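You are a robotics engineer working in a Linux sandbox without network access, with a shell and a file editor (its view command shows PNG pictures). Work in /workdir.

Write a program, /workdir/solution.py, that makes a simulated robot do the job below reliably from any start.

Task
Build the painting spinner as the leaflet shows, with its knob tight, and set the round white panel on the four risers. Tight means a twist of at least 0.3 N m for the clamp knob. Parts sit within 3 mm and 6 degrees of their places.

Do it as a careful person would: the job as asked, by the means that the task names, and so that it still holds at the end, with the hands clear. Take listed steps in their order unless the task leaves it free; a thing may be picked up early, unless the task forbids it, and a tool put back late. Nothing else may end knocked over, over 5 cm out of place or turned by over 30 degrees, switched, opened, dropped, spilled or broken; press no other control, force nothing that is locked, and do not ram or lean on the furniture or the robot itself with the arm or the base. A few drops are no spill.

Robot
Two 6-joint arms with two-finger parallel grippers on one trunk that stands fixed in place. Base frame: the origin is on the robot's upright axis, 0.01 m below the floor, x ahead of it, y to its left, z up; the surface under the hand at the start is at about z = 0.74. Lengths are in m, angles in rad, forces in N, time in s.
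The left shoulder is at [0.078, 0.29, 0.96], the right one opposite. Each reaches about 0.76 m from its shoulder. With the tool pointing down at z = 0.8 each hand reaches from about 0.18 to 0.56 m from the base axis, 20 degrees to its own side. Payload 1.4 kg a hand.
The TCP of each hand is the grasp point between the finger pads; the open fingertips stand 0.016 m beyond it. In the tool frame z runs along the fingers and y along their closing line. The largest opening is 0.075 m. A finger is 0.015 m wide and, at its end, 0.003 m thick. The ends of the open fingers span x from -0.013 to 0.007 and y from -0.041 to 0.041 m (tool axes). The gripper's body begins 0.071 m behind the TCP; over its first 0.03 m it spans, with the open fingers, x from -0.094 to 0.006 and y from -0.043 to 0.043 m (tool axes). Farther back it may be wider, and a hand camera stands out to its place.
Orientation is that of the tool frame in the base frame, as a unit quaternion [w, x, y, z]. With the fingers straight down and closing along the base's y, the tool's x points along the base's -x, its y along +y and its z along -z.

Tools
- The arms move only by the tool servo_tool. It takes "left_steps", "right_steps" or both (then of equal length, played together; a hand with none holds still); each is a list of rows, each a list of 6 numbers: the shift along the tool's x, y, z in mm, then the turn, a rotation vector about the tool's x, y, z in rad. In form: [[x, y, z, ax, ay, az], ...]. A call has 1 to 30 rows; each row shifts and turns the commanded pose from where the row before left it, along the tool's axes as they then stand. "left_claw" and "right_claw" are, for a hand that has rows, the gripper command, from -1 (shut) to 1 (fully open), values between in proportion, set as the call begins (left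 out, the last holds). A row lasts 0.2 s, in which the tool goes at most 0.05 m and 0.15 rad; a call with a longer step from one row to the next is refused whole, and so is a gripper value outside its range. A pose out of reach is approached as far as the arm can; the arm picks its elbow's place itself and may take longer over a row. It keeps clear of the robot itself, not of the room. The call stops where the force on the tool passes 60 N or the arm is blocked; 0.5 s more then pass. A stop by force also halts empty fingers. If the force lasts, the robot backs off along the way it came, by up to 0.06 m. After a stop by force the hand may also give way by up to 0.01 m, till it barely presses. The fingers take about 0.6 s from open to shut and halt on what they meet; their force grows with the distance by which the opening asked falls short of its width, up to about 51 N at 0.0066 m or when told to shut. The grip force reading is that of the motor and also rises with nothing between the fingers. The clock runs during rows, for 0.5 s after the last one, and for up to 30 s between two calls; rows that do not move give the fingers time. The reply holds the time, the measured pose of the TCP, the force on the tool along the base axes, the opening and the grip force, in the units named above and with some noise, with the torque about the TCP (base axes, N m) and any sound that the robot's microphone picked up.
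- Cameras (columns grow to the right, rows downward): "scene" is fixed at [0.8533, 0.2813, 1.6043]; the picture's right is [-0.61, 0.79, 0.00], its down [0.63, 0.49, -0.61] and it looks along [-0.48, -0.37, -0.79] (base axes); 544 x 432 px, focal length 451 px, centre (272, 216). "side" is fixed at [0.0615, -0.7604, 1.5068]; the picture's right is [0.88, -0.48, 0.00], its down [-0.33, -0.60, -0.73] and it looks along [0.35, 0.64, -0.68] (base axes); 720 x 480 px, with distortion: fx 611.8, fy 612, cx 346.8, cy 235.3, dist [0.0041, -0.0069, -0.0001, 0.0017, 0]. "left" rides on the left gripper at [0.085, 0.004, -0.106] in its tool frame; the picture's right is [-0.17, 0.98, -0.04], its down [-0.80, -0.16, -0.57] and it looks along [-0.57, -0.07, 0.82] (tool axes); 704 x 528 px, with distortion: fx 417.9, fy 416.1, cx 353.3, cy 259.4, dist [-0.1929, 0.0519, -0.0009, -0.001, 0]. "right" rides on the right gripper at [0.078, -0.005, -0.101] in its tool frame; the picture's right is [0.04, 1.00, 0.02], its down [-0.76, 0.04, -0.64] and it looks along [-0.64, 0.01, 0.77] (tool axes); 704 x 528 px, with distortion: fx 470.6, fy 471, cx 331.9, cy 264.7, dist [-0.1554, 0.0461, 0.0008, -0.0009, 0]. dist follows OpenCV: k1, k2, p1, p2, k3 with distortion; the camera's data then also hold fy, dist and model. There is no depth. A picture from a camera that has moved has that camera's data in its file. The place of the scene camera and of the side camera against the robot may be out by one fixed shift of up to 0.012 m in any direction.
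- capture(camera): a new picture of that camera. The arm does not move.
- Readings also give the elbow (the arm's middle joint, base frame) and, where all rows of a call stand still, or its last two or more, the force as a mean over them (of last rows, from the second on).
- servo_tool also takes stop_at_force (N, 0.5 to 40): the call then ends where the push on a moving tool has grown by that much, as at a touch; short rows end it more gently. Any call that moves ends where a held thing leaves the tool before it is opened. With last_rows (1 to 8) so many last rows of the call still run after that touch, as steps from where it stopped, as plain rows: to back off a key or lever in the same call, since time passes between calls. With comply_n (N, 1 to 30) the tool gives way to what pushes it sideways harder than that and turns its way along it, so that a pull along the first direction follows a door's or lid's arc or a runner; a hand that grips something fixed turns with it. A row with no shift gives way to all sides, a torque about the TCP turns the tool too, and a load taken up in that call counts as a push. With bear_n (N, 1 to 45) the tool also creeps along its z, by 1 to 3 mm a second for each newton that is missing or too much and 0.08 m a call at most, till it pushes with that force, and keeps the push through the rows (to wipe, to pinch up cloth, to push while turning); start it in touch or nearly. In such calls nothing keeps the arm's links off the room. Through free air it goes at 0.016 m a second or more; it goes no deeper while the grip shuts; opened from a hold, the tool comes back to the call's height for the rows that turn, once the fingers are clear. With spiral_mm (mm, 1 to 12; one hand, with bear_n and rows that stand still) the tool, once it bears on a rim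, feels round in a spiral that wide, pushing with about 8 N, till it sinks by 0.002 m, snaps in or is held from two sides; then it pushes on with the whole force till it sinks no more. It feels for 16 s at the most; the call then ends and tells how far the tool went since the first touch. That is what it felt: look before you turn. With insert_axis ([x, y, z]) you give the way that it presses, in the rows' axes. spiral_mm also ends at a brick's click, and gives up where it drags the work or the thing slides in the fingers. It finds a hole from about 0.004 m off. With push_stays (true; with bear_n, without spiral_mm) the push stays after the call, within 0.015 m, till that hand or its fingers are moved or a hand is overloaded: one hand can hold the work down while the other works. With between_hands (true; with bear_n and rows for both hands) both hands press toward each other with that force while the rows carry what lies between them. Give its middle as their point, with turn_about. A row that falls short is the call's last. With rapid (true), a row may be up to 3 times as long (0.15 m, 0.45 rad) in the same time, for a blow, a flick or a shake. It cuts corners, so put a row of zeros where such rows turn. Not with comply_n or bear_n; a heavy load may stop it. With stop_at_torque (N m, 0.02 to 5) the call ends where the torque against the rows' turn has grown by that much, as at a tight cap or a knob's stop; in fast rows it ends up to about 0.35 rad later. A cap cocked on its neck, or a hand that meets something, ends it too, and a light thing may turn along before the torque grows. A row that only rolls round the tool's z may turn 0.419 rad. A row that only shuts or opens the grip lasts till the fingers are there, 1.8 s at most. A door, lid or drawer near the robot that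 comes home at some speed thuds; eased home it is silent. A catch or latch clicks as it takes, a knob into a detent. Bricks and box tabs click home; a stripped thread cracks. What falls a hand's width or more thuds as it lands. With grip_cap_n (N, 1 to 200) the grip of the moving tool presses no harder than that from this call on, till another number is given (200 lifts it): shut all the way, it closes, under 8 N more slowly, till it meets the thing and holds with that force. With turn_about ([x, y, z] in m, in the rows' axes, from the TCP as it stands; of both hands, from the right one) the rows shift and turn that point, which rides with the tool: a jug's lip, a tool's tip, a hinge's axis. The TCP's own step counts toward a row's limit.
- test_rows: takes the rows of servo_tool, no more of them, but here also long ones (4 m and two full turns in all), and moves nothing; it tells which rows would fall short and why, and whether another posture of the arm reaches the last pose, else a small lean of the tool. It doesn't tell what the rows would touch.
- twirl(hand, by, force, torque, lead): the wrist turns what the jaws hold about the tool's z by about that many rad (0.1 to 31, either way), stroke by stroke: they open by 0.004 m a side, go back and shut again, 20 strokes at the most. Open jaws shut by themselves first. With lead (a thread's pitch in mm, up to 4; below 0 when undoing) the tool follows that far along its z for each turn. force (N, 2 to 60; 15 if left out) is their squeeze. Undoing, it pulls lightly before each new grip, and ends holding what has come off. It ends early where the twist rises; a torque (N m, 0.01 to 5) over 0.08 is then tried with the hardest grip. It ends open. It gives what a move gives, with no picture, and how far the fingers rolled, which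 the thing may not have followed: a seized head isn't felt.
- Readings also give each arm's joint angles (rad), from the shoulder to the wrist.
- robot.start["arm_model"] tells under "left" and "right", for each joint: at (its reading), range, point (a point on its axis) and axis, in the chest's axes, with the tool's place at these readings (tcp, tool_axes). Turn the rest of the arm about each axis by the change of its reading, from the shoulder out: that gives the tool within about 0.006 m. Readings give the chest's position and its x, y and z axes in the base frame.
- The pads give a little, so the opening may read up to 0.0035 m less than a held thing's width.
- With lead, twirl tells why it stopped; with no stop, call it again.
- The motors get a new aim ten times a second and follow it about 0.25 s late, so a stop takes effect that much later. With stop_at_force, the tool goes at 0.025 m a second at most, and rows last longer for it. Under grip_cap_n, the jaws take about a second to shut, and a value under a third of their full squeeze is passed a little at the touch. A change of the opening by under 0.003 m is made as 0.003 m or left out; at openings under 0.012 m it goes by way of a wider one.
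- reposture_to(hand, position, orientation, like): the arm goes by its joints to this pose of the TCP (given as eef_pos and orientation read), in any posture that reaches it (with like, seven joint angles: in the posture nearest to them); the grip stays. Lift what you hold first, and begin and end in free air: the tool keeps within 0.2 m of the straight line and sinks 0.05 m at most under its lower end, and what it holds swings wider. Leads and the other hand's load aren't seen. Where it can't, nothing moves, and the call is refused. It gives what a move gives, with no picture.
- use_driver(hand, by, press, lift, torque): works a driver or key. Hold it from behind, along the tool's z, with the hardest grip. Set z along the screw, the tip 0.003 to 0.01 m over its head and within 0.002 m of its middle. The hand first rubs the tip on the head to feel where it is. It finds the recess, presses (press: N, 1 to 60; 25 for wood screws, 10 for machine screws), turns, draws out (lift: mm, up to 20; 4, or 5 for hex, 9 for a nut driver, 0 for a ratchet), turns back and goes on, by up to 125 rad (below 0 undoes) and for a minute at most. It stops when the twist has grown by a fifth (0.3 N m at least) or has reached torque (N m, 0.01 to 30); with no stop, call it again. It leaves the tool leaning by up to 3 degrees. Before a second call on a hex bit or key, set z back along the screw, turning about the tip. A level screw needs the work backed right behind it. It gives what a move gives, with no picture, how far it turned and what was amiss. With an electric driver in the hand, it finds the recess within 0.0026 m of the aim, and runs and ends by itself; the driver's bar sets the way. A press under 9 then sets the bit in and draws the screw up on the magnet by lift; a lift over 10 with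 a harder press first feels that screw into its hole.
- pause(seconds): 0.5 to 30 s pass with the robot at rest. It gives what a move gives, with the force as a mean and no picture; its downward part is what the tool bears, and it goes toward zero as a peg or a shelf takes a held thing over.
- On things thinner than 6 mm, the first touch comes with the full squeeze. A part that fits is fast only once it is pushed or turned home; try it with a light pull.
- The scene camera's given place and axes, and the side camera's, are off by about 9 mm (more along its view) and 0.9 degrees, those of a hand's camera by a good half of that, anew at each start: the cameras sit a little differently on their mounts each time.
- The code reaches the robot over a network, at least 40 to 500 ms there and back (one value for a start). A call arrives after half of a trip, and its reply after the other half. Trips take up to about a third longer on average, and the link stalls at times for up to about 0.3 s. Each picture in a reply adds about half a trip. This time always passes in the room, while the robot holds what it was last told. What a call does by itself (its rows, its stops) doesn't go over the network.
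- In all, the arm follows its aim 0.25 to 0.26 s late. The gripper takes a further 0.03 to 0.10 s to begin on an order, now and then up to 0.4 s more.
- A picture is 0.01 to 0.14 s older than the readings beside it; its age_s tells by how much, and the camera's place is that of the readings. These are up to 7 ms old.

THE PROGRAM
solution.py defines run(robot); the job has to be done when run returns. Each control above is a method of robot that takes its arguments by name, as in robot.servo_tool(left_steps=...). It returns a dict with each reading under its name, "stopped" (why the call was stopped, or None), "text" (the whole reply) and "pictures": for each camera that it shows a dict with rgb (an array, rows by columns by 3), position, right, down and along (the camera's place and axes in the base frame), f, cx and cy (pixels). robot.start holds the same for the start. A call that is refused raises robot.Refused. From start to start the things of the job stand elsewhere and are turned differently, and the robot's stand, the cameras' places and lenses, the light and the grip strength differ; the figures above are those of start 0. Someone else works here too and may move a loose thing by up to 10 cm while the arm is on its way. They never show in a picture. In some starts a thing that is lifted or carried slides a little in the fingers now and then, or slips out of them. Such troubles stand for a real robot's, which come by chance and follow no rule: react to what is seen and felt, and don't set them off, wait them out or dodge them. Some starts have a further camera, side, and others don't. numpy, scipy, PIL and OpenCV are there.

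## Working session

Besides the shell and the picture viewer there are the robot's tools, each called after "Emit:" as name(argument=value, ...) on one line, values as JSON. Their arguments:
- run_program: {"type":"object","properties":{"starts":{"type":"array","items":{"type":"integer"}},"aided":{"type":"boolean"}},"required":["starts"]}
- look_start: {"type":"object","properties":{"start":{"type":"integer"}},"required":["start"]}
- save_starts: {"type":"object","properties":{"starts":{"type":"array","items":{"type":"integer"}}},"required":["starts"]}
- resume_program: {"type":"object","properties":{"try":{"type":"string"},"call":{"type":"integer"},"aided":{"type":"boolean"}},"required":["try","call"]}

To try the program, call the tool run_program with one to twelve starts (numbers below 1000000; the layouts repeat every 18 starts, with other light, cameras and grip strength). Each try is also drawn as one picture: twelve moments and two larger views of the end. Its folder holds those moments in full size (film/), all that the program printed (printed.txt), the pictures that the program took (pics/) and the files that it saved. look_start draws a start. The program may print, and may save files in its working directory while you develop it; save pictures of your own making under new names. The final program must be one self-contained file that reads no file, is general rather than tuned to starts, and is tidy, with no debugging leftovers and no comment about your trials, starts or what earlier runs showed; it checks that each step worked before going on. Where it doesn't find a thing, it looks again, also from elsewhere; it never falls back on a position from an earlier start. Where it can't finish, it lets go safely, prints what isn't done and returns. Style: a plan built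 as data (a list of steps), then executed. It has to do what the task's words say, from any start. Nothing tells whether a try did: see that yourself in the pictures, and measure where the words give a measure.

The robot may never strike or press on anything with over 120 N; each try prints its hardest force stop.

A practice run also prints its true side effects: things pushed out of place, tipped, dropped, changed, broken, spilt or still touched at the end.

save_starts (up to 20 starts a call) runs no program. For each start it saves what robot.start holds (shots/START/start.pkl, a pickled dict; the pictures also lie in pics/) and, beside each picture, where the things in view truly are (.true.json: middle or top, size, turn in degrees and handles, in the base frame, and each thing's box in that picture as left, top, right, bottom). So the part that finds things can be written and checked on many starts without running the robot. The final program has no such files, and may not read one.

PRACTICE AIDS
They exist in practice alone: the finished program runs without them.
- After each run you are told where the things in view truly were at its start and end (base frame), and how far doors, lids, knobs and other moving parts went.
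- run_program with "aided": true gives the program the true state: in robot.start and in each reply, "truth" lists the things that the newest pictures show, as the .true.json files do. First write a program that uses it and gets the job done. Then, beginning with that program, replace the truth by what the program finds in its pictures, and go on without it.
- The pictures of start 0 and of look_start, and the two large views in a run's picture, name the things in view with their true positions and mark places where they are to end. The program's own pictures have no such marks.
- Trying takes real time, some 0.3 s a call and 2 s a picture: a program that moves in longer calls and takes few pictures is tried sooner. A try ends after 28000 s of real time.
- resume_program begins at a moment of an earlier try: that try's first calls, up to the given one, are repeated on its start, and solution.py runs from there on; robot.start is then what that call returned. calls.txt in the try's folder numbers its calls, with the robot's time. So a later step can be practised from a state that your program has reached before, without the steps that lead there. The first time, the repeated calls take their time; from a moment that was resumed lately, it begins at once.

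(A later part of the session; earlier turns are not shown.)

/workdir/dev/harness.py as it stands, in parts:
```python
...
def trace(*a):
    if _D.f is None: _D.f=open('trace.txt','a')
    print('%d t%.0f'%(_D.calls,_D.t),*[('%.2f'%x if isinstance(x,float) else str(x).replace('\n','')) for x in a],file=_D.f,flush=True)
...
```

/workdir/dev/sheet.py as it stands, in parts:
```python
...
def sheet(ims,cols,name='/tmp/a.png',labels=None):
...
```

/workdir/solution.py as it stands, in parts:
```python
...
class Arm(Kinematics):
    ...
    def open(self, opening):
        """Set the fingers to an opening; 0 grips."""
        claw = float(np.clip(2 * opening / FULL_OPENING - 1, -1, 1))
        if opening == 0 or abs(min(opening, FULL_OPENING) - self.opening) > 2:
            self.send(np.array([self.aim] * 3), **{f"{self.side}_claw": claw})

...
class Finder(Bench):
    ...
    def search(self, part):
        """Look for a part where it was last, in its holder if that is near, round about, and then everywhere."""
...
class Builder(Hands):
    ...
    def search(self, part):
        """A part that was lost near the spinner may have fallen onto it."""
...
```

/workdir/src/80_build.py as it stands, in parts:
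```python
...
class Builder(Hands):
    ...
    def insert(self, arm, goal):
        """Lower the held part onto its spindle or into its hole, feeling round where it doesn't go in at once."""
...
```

View /workdir/runs/050_start261/film.png

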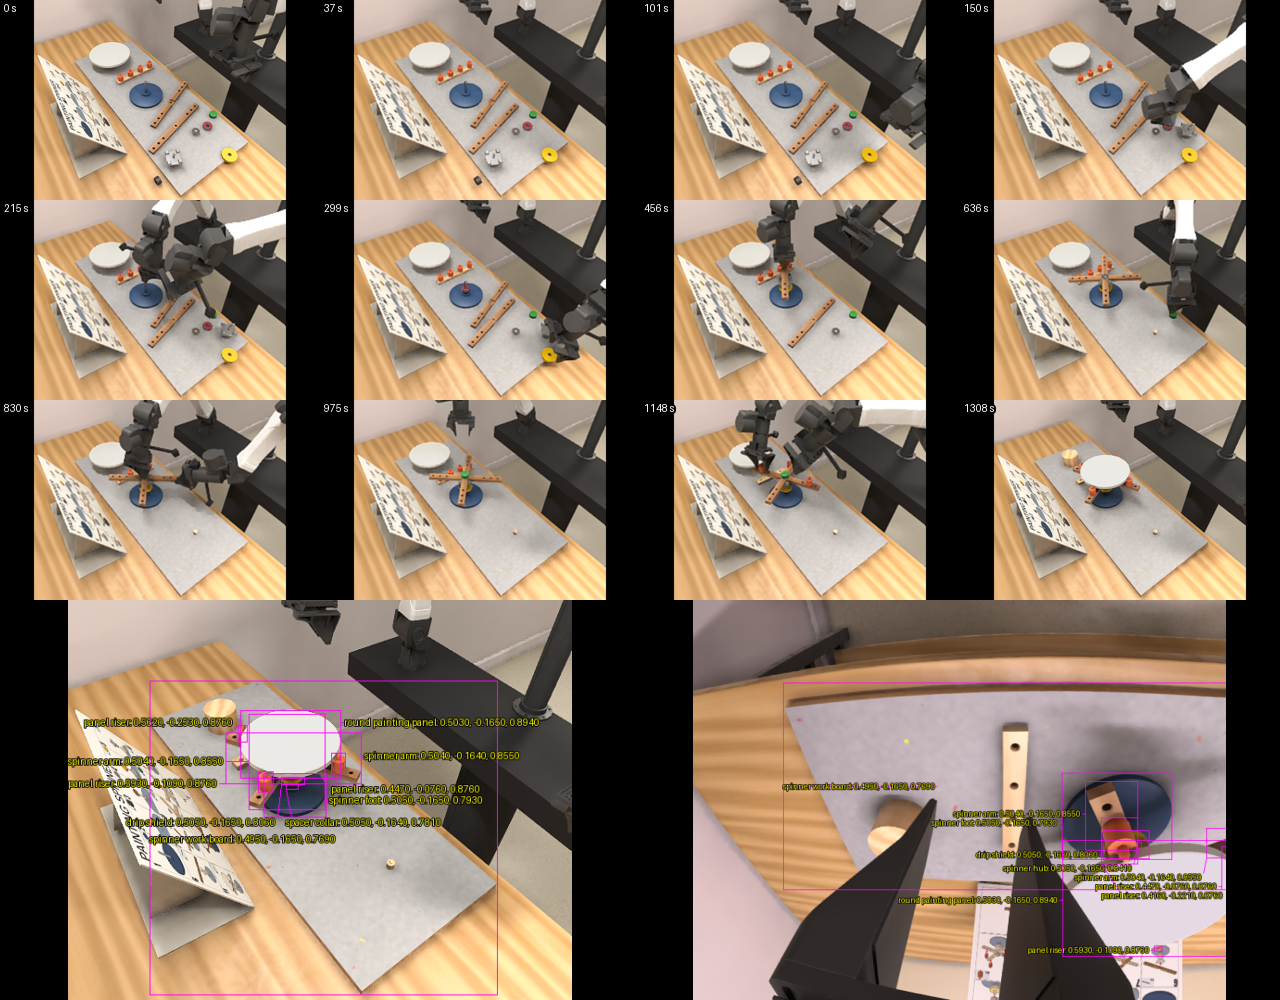

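```bash
cd /workdir && ls runs/050_start267 runs/050_start267/film; ls runs/050_start267/pics | wc -l; ls runs/050_start267/pics | head -70 | tr '\n' ' '; sed -n 100,104p runs/050_start267/calls.txt | cut -c1-250; ls runs/050_start261/pics | tail -8
```

```text
runs/050_start267:
calls.txt
film
film.png
pics
printed.txt
solution.py

runs/050_start267/film:
00_0s.png
01_40s.png
02_85s.png
03_163s.png
04_234s.png
05_327s.png
06_504s.png
07_697s.png
08_914s.png
09_1070s.png
10_1252s.png
11_1445s.png
266
000_left.json 000_left.png 000_right.json 000_right.png 000_scene.json 000_scene.png 000_side.json 000_side.png 001_right.json 001_right.png 002_left.json 002_left.png 007_right.json 007_right.png 009_right.json 009_right.png 012_right.json 012_right.png 014_right.json 014_right.png 017_right.json 017_right.png 019_right.json 019_right.png 022_right.json 022_right.png 024_right.json 024_right.png 027_right.json 027_right.png 031_left.json 031_left.png 033_left.json 033_left.png 036_left.json 036_left.png 038_left.json 038_left.png 041_left.json 041_left.png 043_left.json 043_left.png 046_left.json 046_left.png 048_left.json 048_left.png 051_left.json 051_left.png 053_left.json 053_left.png 057_right.json 057_right.png 060_right.json 060_right.png 062_right.json 062_right.png 066_right.json 066_right.png 076_right.json 076_right.png 081_right.json 081_right.png 082_left.json 082_left.png 101_right.json 101_right.png 102_left.json 102_left.png 108_left.json 108_left.png 100 201.4 s capture
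101 201.9 s capture
102 203.8 s servo_tool
103 204.9 s servo_tool
104 206.1 s servo_tool
747_left.json
747_left.png
749_left.json
749_left.png
765_right.json
765_right.png
766_left.json
766_left.png
```

```bash
cd /workdir && ls runs/050_start267/pics | grep png | sed -n 34,75p | tr '\n' ' '; cat runs/050_start267/pics/108_left.json | head -c 600; echo; cat dev/sheet.py
```

```text
102_left.png 108_left.png 115_left.png 121_left.png 122_right.png 146_right.png 147_left.png 153_left.png 172_right.png 174_right.png 177_right.png 181_left.png 182_right.png 201_right.png 202_left.png 208_left.png 217_left.png 221_left.png 222_right.png 240_right.png 241_left.png 246_right.png 255_right.png 260_right.png 261_left.png 275_right.png 276_left.png 282_right.png 289_right.png 294_right.png 295_left.png 304_right.png 305_left.png 311_right.png 318_right.png 322_left.png 325_left.png 327_left.png 331_right.png 333_right.png 335_right.png 340_right.png {"position": [0.2731, 0.4668, 0.8375], "right": [0.9818, 0.1516, 0.1149], "down": [-0.0451, -0.4017, 0.9147], "along": [0.1848, -0.9031, -0.3875], "f": 447.2, "cx": 336.1, "cy": 248.2, "fy": 447.0, "dist": [-0.1301, 0.0213, 0.0005, -0.0009, 0], "model": "radial", "age_s": 0.024}
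import sys,pickle,numpy as np,cv2
def pics(run):
    L=pickle.load(open(f'/workdir/runs/{run}/log.pkl','rb')); out=[]; last=None
    for n,k,r in L:
        if 'left_eef_pos' in r: last=r
        for c,p in r['pictures'].items(): out.append((c,p,last,r))
    return out
def sheet(ims,cols,name='/tmp/a.png',labels=None):
    h=max(i.shape[0] for i in ims); w=max(i.shape[1] for i in ims)
    W=np.zeros((h*((len(ims)+cols-1)//cols),w*cols,3),np.uint8)
    for n,i in enumerate(ims):
        i=np.ascontiguousarray(i).copy()
        if labels is not None: cv2.putText(i,str(labels[n]),(3,14),0,.5,(0,255,255),1)
        W[h*(n//cols):h*(n//cols)+i.shape[0],w*(n%cols):w*(n%cols)+i.shape[1]]=i
    cv2.imwrite(name,W[...,::-1])
```

View /workdir/runs/050_start267/film.png

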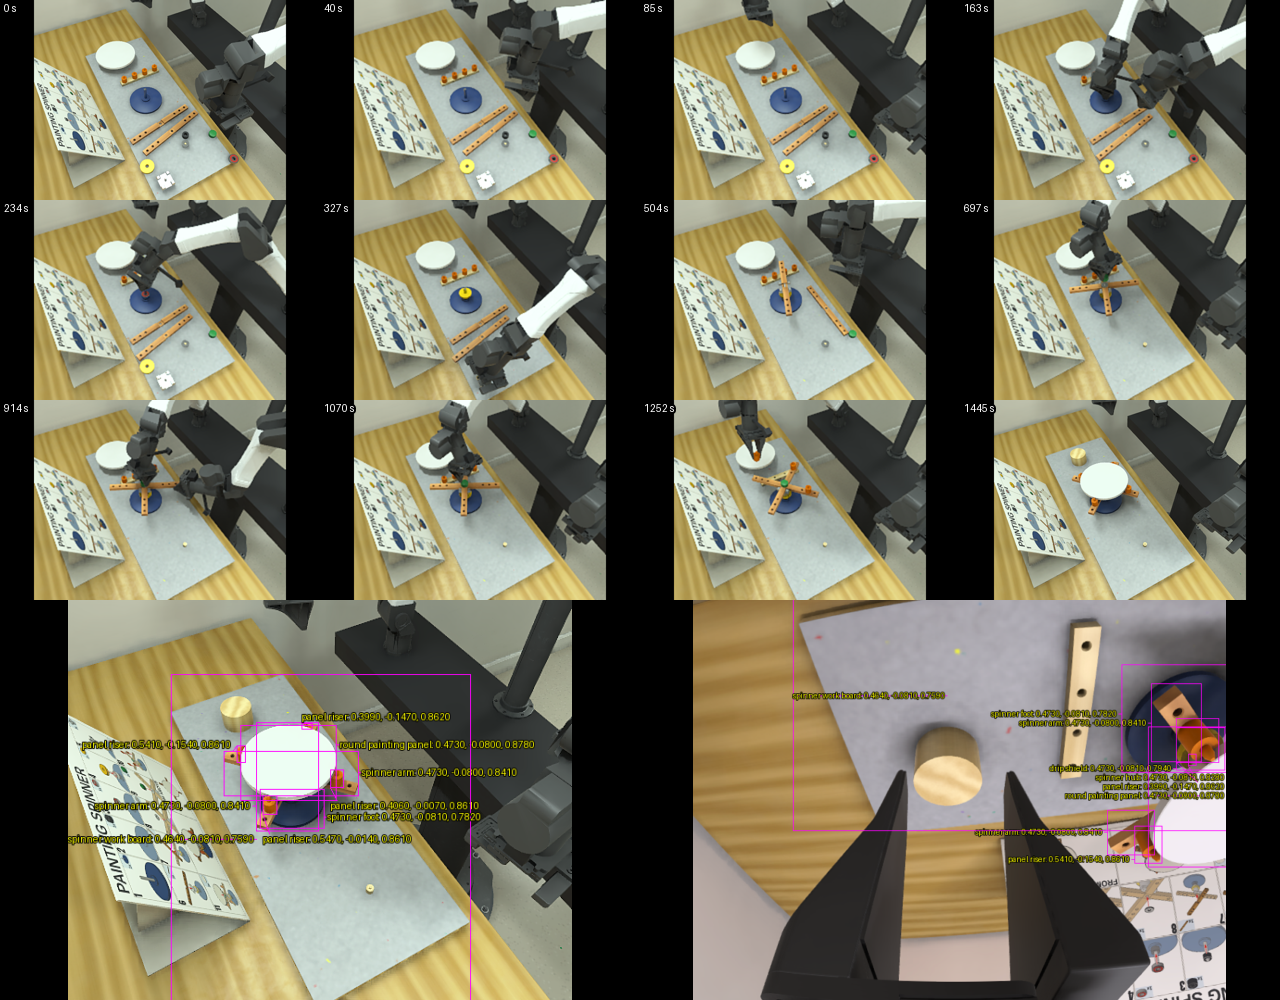

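```bash
cd /workdir && cat > dev/pp.py <<'E'
import sys,glob,cv2; sys.path.insert(0,'/workdir/dev')
from sheet import sheet
ims=[];labs=[]
for a in sys.argv[1:]:
    r,n=a.split(':'); f=glob.glob(f'/workdir/runs/050_start{r}/pics/{n}*.png')[0]
    ims.append(cv2.resize(cv2.imread(f)[::-1,::-1,::-1],None,fx=.6,fy=.6,interpolation=cv2.INTER_AREA)); labs.append(a)
sheet(ims,3,labels=labs)
E
python dev/pp.py 267:147 267:153 267:172 267:177 267:181 267:182; sed -n 147,182p runs/050_start267/calls.txt | tr '\n' ';'; cat runs/050_start267/pics/153_left.json
```

```text
147 273.4 s servo_tool;148 273.6 s capture;149 276.5 s servo_tool;150 276.8 s capture;151 281.5 s servo_tool;152 286.3 s servo_tool;153 289.5 s servo_tool;154 289.7 s capture;155 290.1 s capture;156 292.0 s servo_tool;157 293.2 s servo_tool;158 294.3 s servo_tool;159 295.5 s servo_tool;160 296.6 s servo_tool;161 297.8 s servo_tool;162 299.0 s servo_tool;163 300.1 s servo_tool;164 301.3 s servo_tool;165 302.4 s servo_tool;166 303.5 s servo_tool;167 304.9 s servo_tool;168 306.2 s servo_tool;169 307.4 s servo_tool;170 309.9 s servo_tool;171 311.9 s servo_tool;172 312.1 s capture;173 312.6 s capture;174 315.9 s servo_tool;175 317.2 s servo_tool;176 319.3 s servo_tool;177 323.0 s servo_tool;178 324.1 s servo_tool;179 324.4 s capture;180 326.0 s servo_tool;181 327.3 s servo_tool;182 328.5 s servo_tool;{"position": [0.4589, 0.1524, 0.8443], "right": [-0.119, 0.9903, 0.0724], "down": [0.4015, -0.0188, 0.9156], "along": [0.9081, 0.138, -0.3954], "f": 447.2, "cx": 336.1, "cy": 248.2, "fy": 447.0, "dist": [-0.1301, 0.0213, 0.0005, -0.0009, 0], "model": "radial", "age_s": 0.019}
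```

View /tmp/a.png

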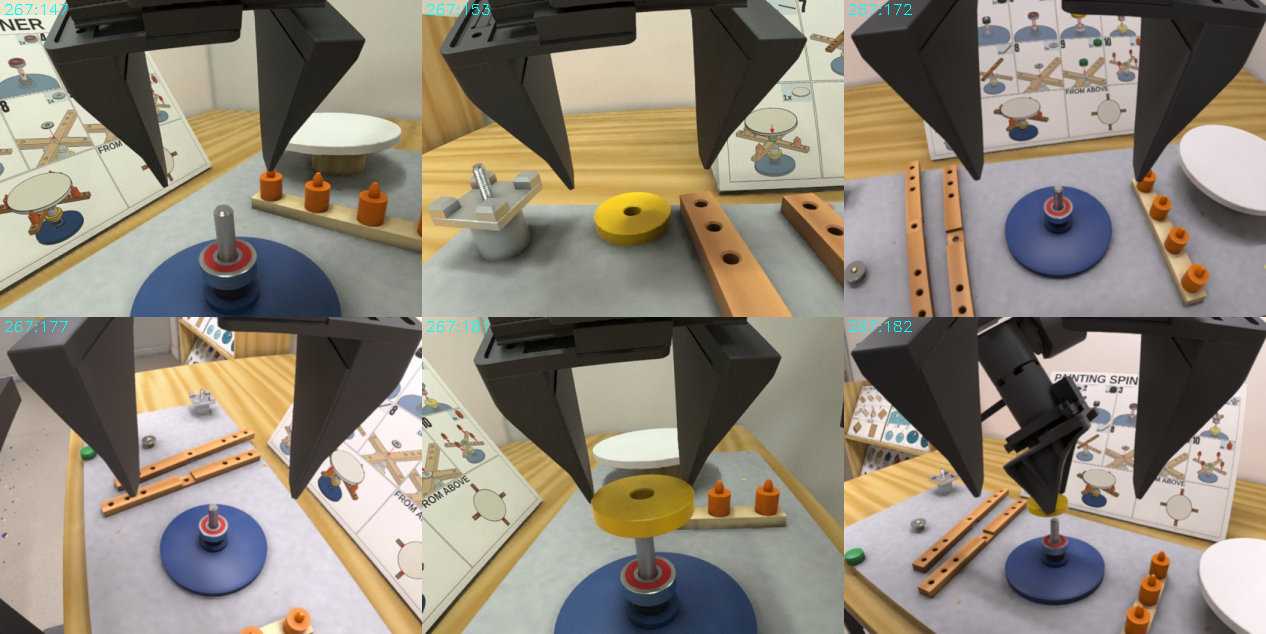

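```bash
cd /workdir && python - <<'E'
import sys,glob,cv2; sys.path.insert(0,'dev')
from sheet import sheet
ims=[];labs=[]
for s in range(258,270):
    f=sorted(glob.glob(f'runs/050_start{s}/film/*.png'))[-1]; im=cv2.imread(f)[...,::-1]
    ims.append(cv2.resize(im,(380,302),interpolation=cv2.INTER_AREA)); labs.append(s)
sheet(ims,4,labels=labs)
E
for r in runs/048_*; do n=$(basename $r); grep " turn " $r/trace.txt | awk -v n=$n '{t[NR]=$4; a[NR]=$3} END{s=0;c=0;m=0;for(i=1;i<=NR;i++){if(a[i]>200&&a[i]<900){s+=t[i];c++} if(t[i]>m)m=t[i]} printf "%s free %.2f peak %.2f turned %.0f\n",n,s/c,m,a[NR]}'; done; cmp solution.py runs/050_start269/solution.py && echo same
```

```text
sameawk: cmd. line:1: (FILENAME=- FNR=69) fatal: division by zero attempted
awk: cmd. line:1: (FILENAME=- FNR=56) fatal: division by zero attempted
awk: cmd. line:1: (FILENAME=- FNR=67) fatal: division by zero attempted
awk: cmd. line:1: (FILENAME=- FNR=53) fatal: division by zero attempted
awk: cmd. line:1: (FILENAME=- FNR=55) fatal: division by zero attempted
awk: cmd. line:1: (FILENAME=- FNR=61) fatal: division by zero attempted
awk: cmd. line:1: (FILENAME=- FNR=79) fatal: division by zero attempted
awk: cmd. line:1: (FILENAME=- FNR=44) fatal: division by zero attempted
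awk: cmd. line:1: (FILENAME=- FNR=48) fatal: division by zero attempted
awk: cmd. line:1: (FILENAME=- FNR=67) fatal: division by zero attempted
awk: cmd. line:1: (FILENAME=- FNR=63) fatal: division by zero attempted
awk: cmd. line:1: (FILENAME=- FNR=55) fatal: division by zero attempted
```

View /tmp/a.png

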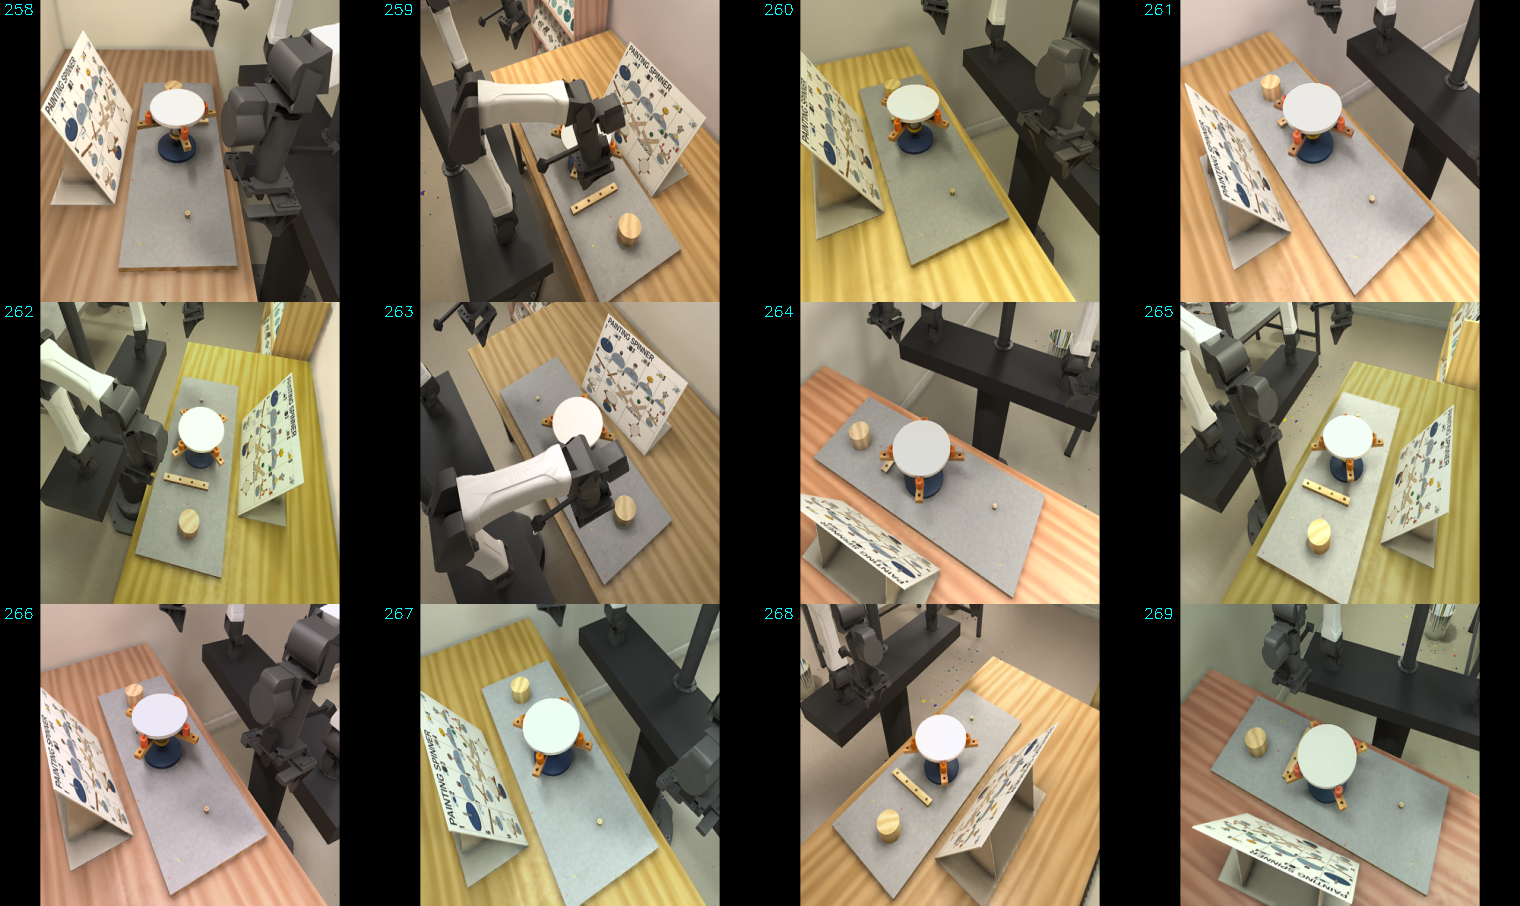

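```bash
cd /workdir && python - <<'E'
import glob,re,numpy as np
for r in sorted(glob.glob('runs/048_*')):
    d=np.array([m.groups() for l in open(r+'/trace.txt') if (m:=re.search(r'  turn +(\S+) +(\S+) +(\S+)',l))],float)
    free=d[(d[:,0]>200)&(d[:,0]<900),1]
    print(r[-8:],'free-running %.2f (max %.2f)  peak %.2f  turned %.0f deg'%(free.mean(),free.max(),d[:,1].max(),d[-1,0]))
E
grep -n '#' solution.py | grep -iE "trial|start [0-9]|earlier|run |debug|todo|layout" ; grep -n "print(" solution.py; grep -nE "^import|^from" solution.py
python - <<'E'
import ast,re
s=open('/workdir/solution.py').read(); t=ast.parse(s)
names=[n.name for n in ast.walk(t) if isinstance(n,(ast.FunctionDef,ast.ClassDef))]+[x.id for n in t.body if isinstance(n,ast.Assign) for g in n.targets for x in ast.walk(g) if isinstance(x,ast.Name)]
print('unused:',[n for n in names if len(re.findall(r'\b'+n+r'\b',s))<2 and not n.startswith('__')])
E
```

```text
start237 free-running 0.04 (max 0.08)  peak 0.59  turned 2019 deg
start238 free-running 0.05 (max 0.08)  peak 0.60  turned 1793 deg
start240 free-running 0.03 (max 0.06)  peak 0.59  turned 2007 deg
start241 free-running 0.04 (max 0.09)  peak 0.63  turned 1681 deg
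start243 free-running 0.04 (max 0.09)  peak 0.59  turned 1699 deg
start244 free-running 0.04 (max 0.09)  peak 0.65  turned 1916 deg
start245 free-running 0.04 (max 0.09)  peak 0.62  turned 2169 deg
start246 free-running 0.05 (max 0.08)  peak 0.60  turned 1511 deg
start247 free-running 0.05 (max 0.09)  peak 0.62  turned 1620 deg
start249 free-running 0.04 (max 0.09)  peak 0.61  turned 2156 deg
start251 free-running 0.05 (max 0.09)  peak 0.63  turned 1915 deg
start256 free-running 0.03 (max 0.06)  peak 0.57  turned 1800 deg
2627:            print(f"Could not yet {words}: {trouble}")
2636:    print("Not done: " + "; ".join(step[0] for step in steps) if steps else "The spinner is built.")
5:from collections import namedtuple
6:from contextlib import suppress
7:from dataclasses import dataclass, replace
8:from functools import cache
9:from itertools import product
11:import cv2
12:import numpy as np
13:from scipy.spatial import ConvexHull
14:from scipy.spatial.transform import Rotation
unused: []
```

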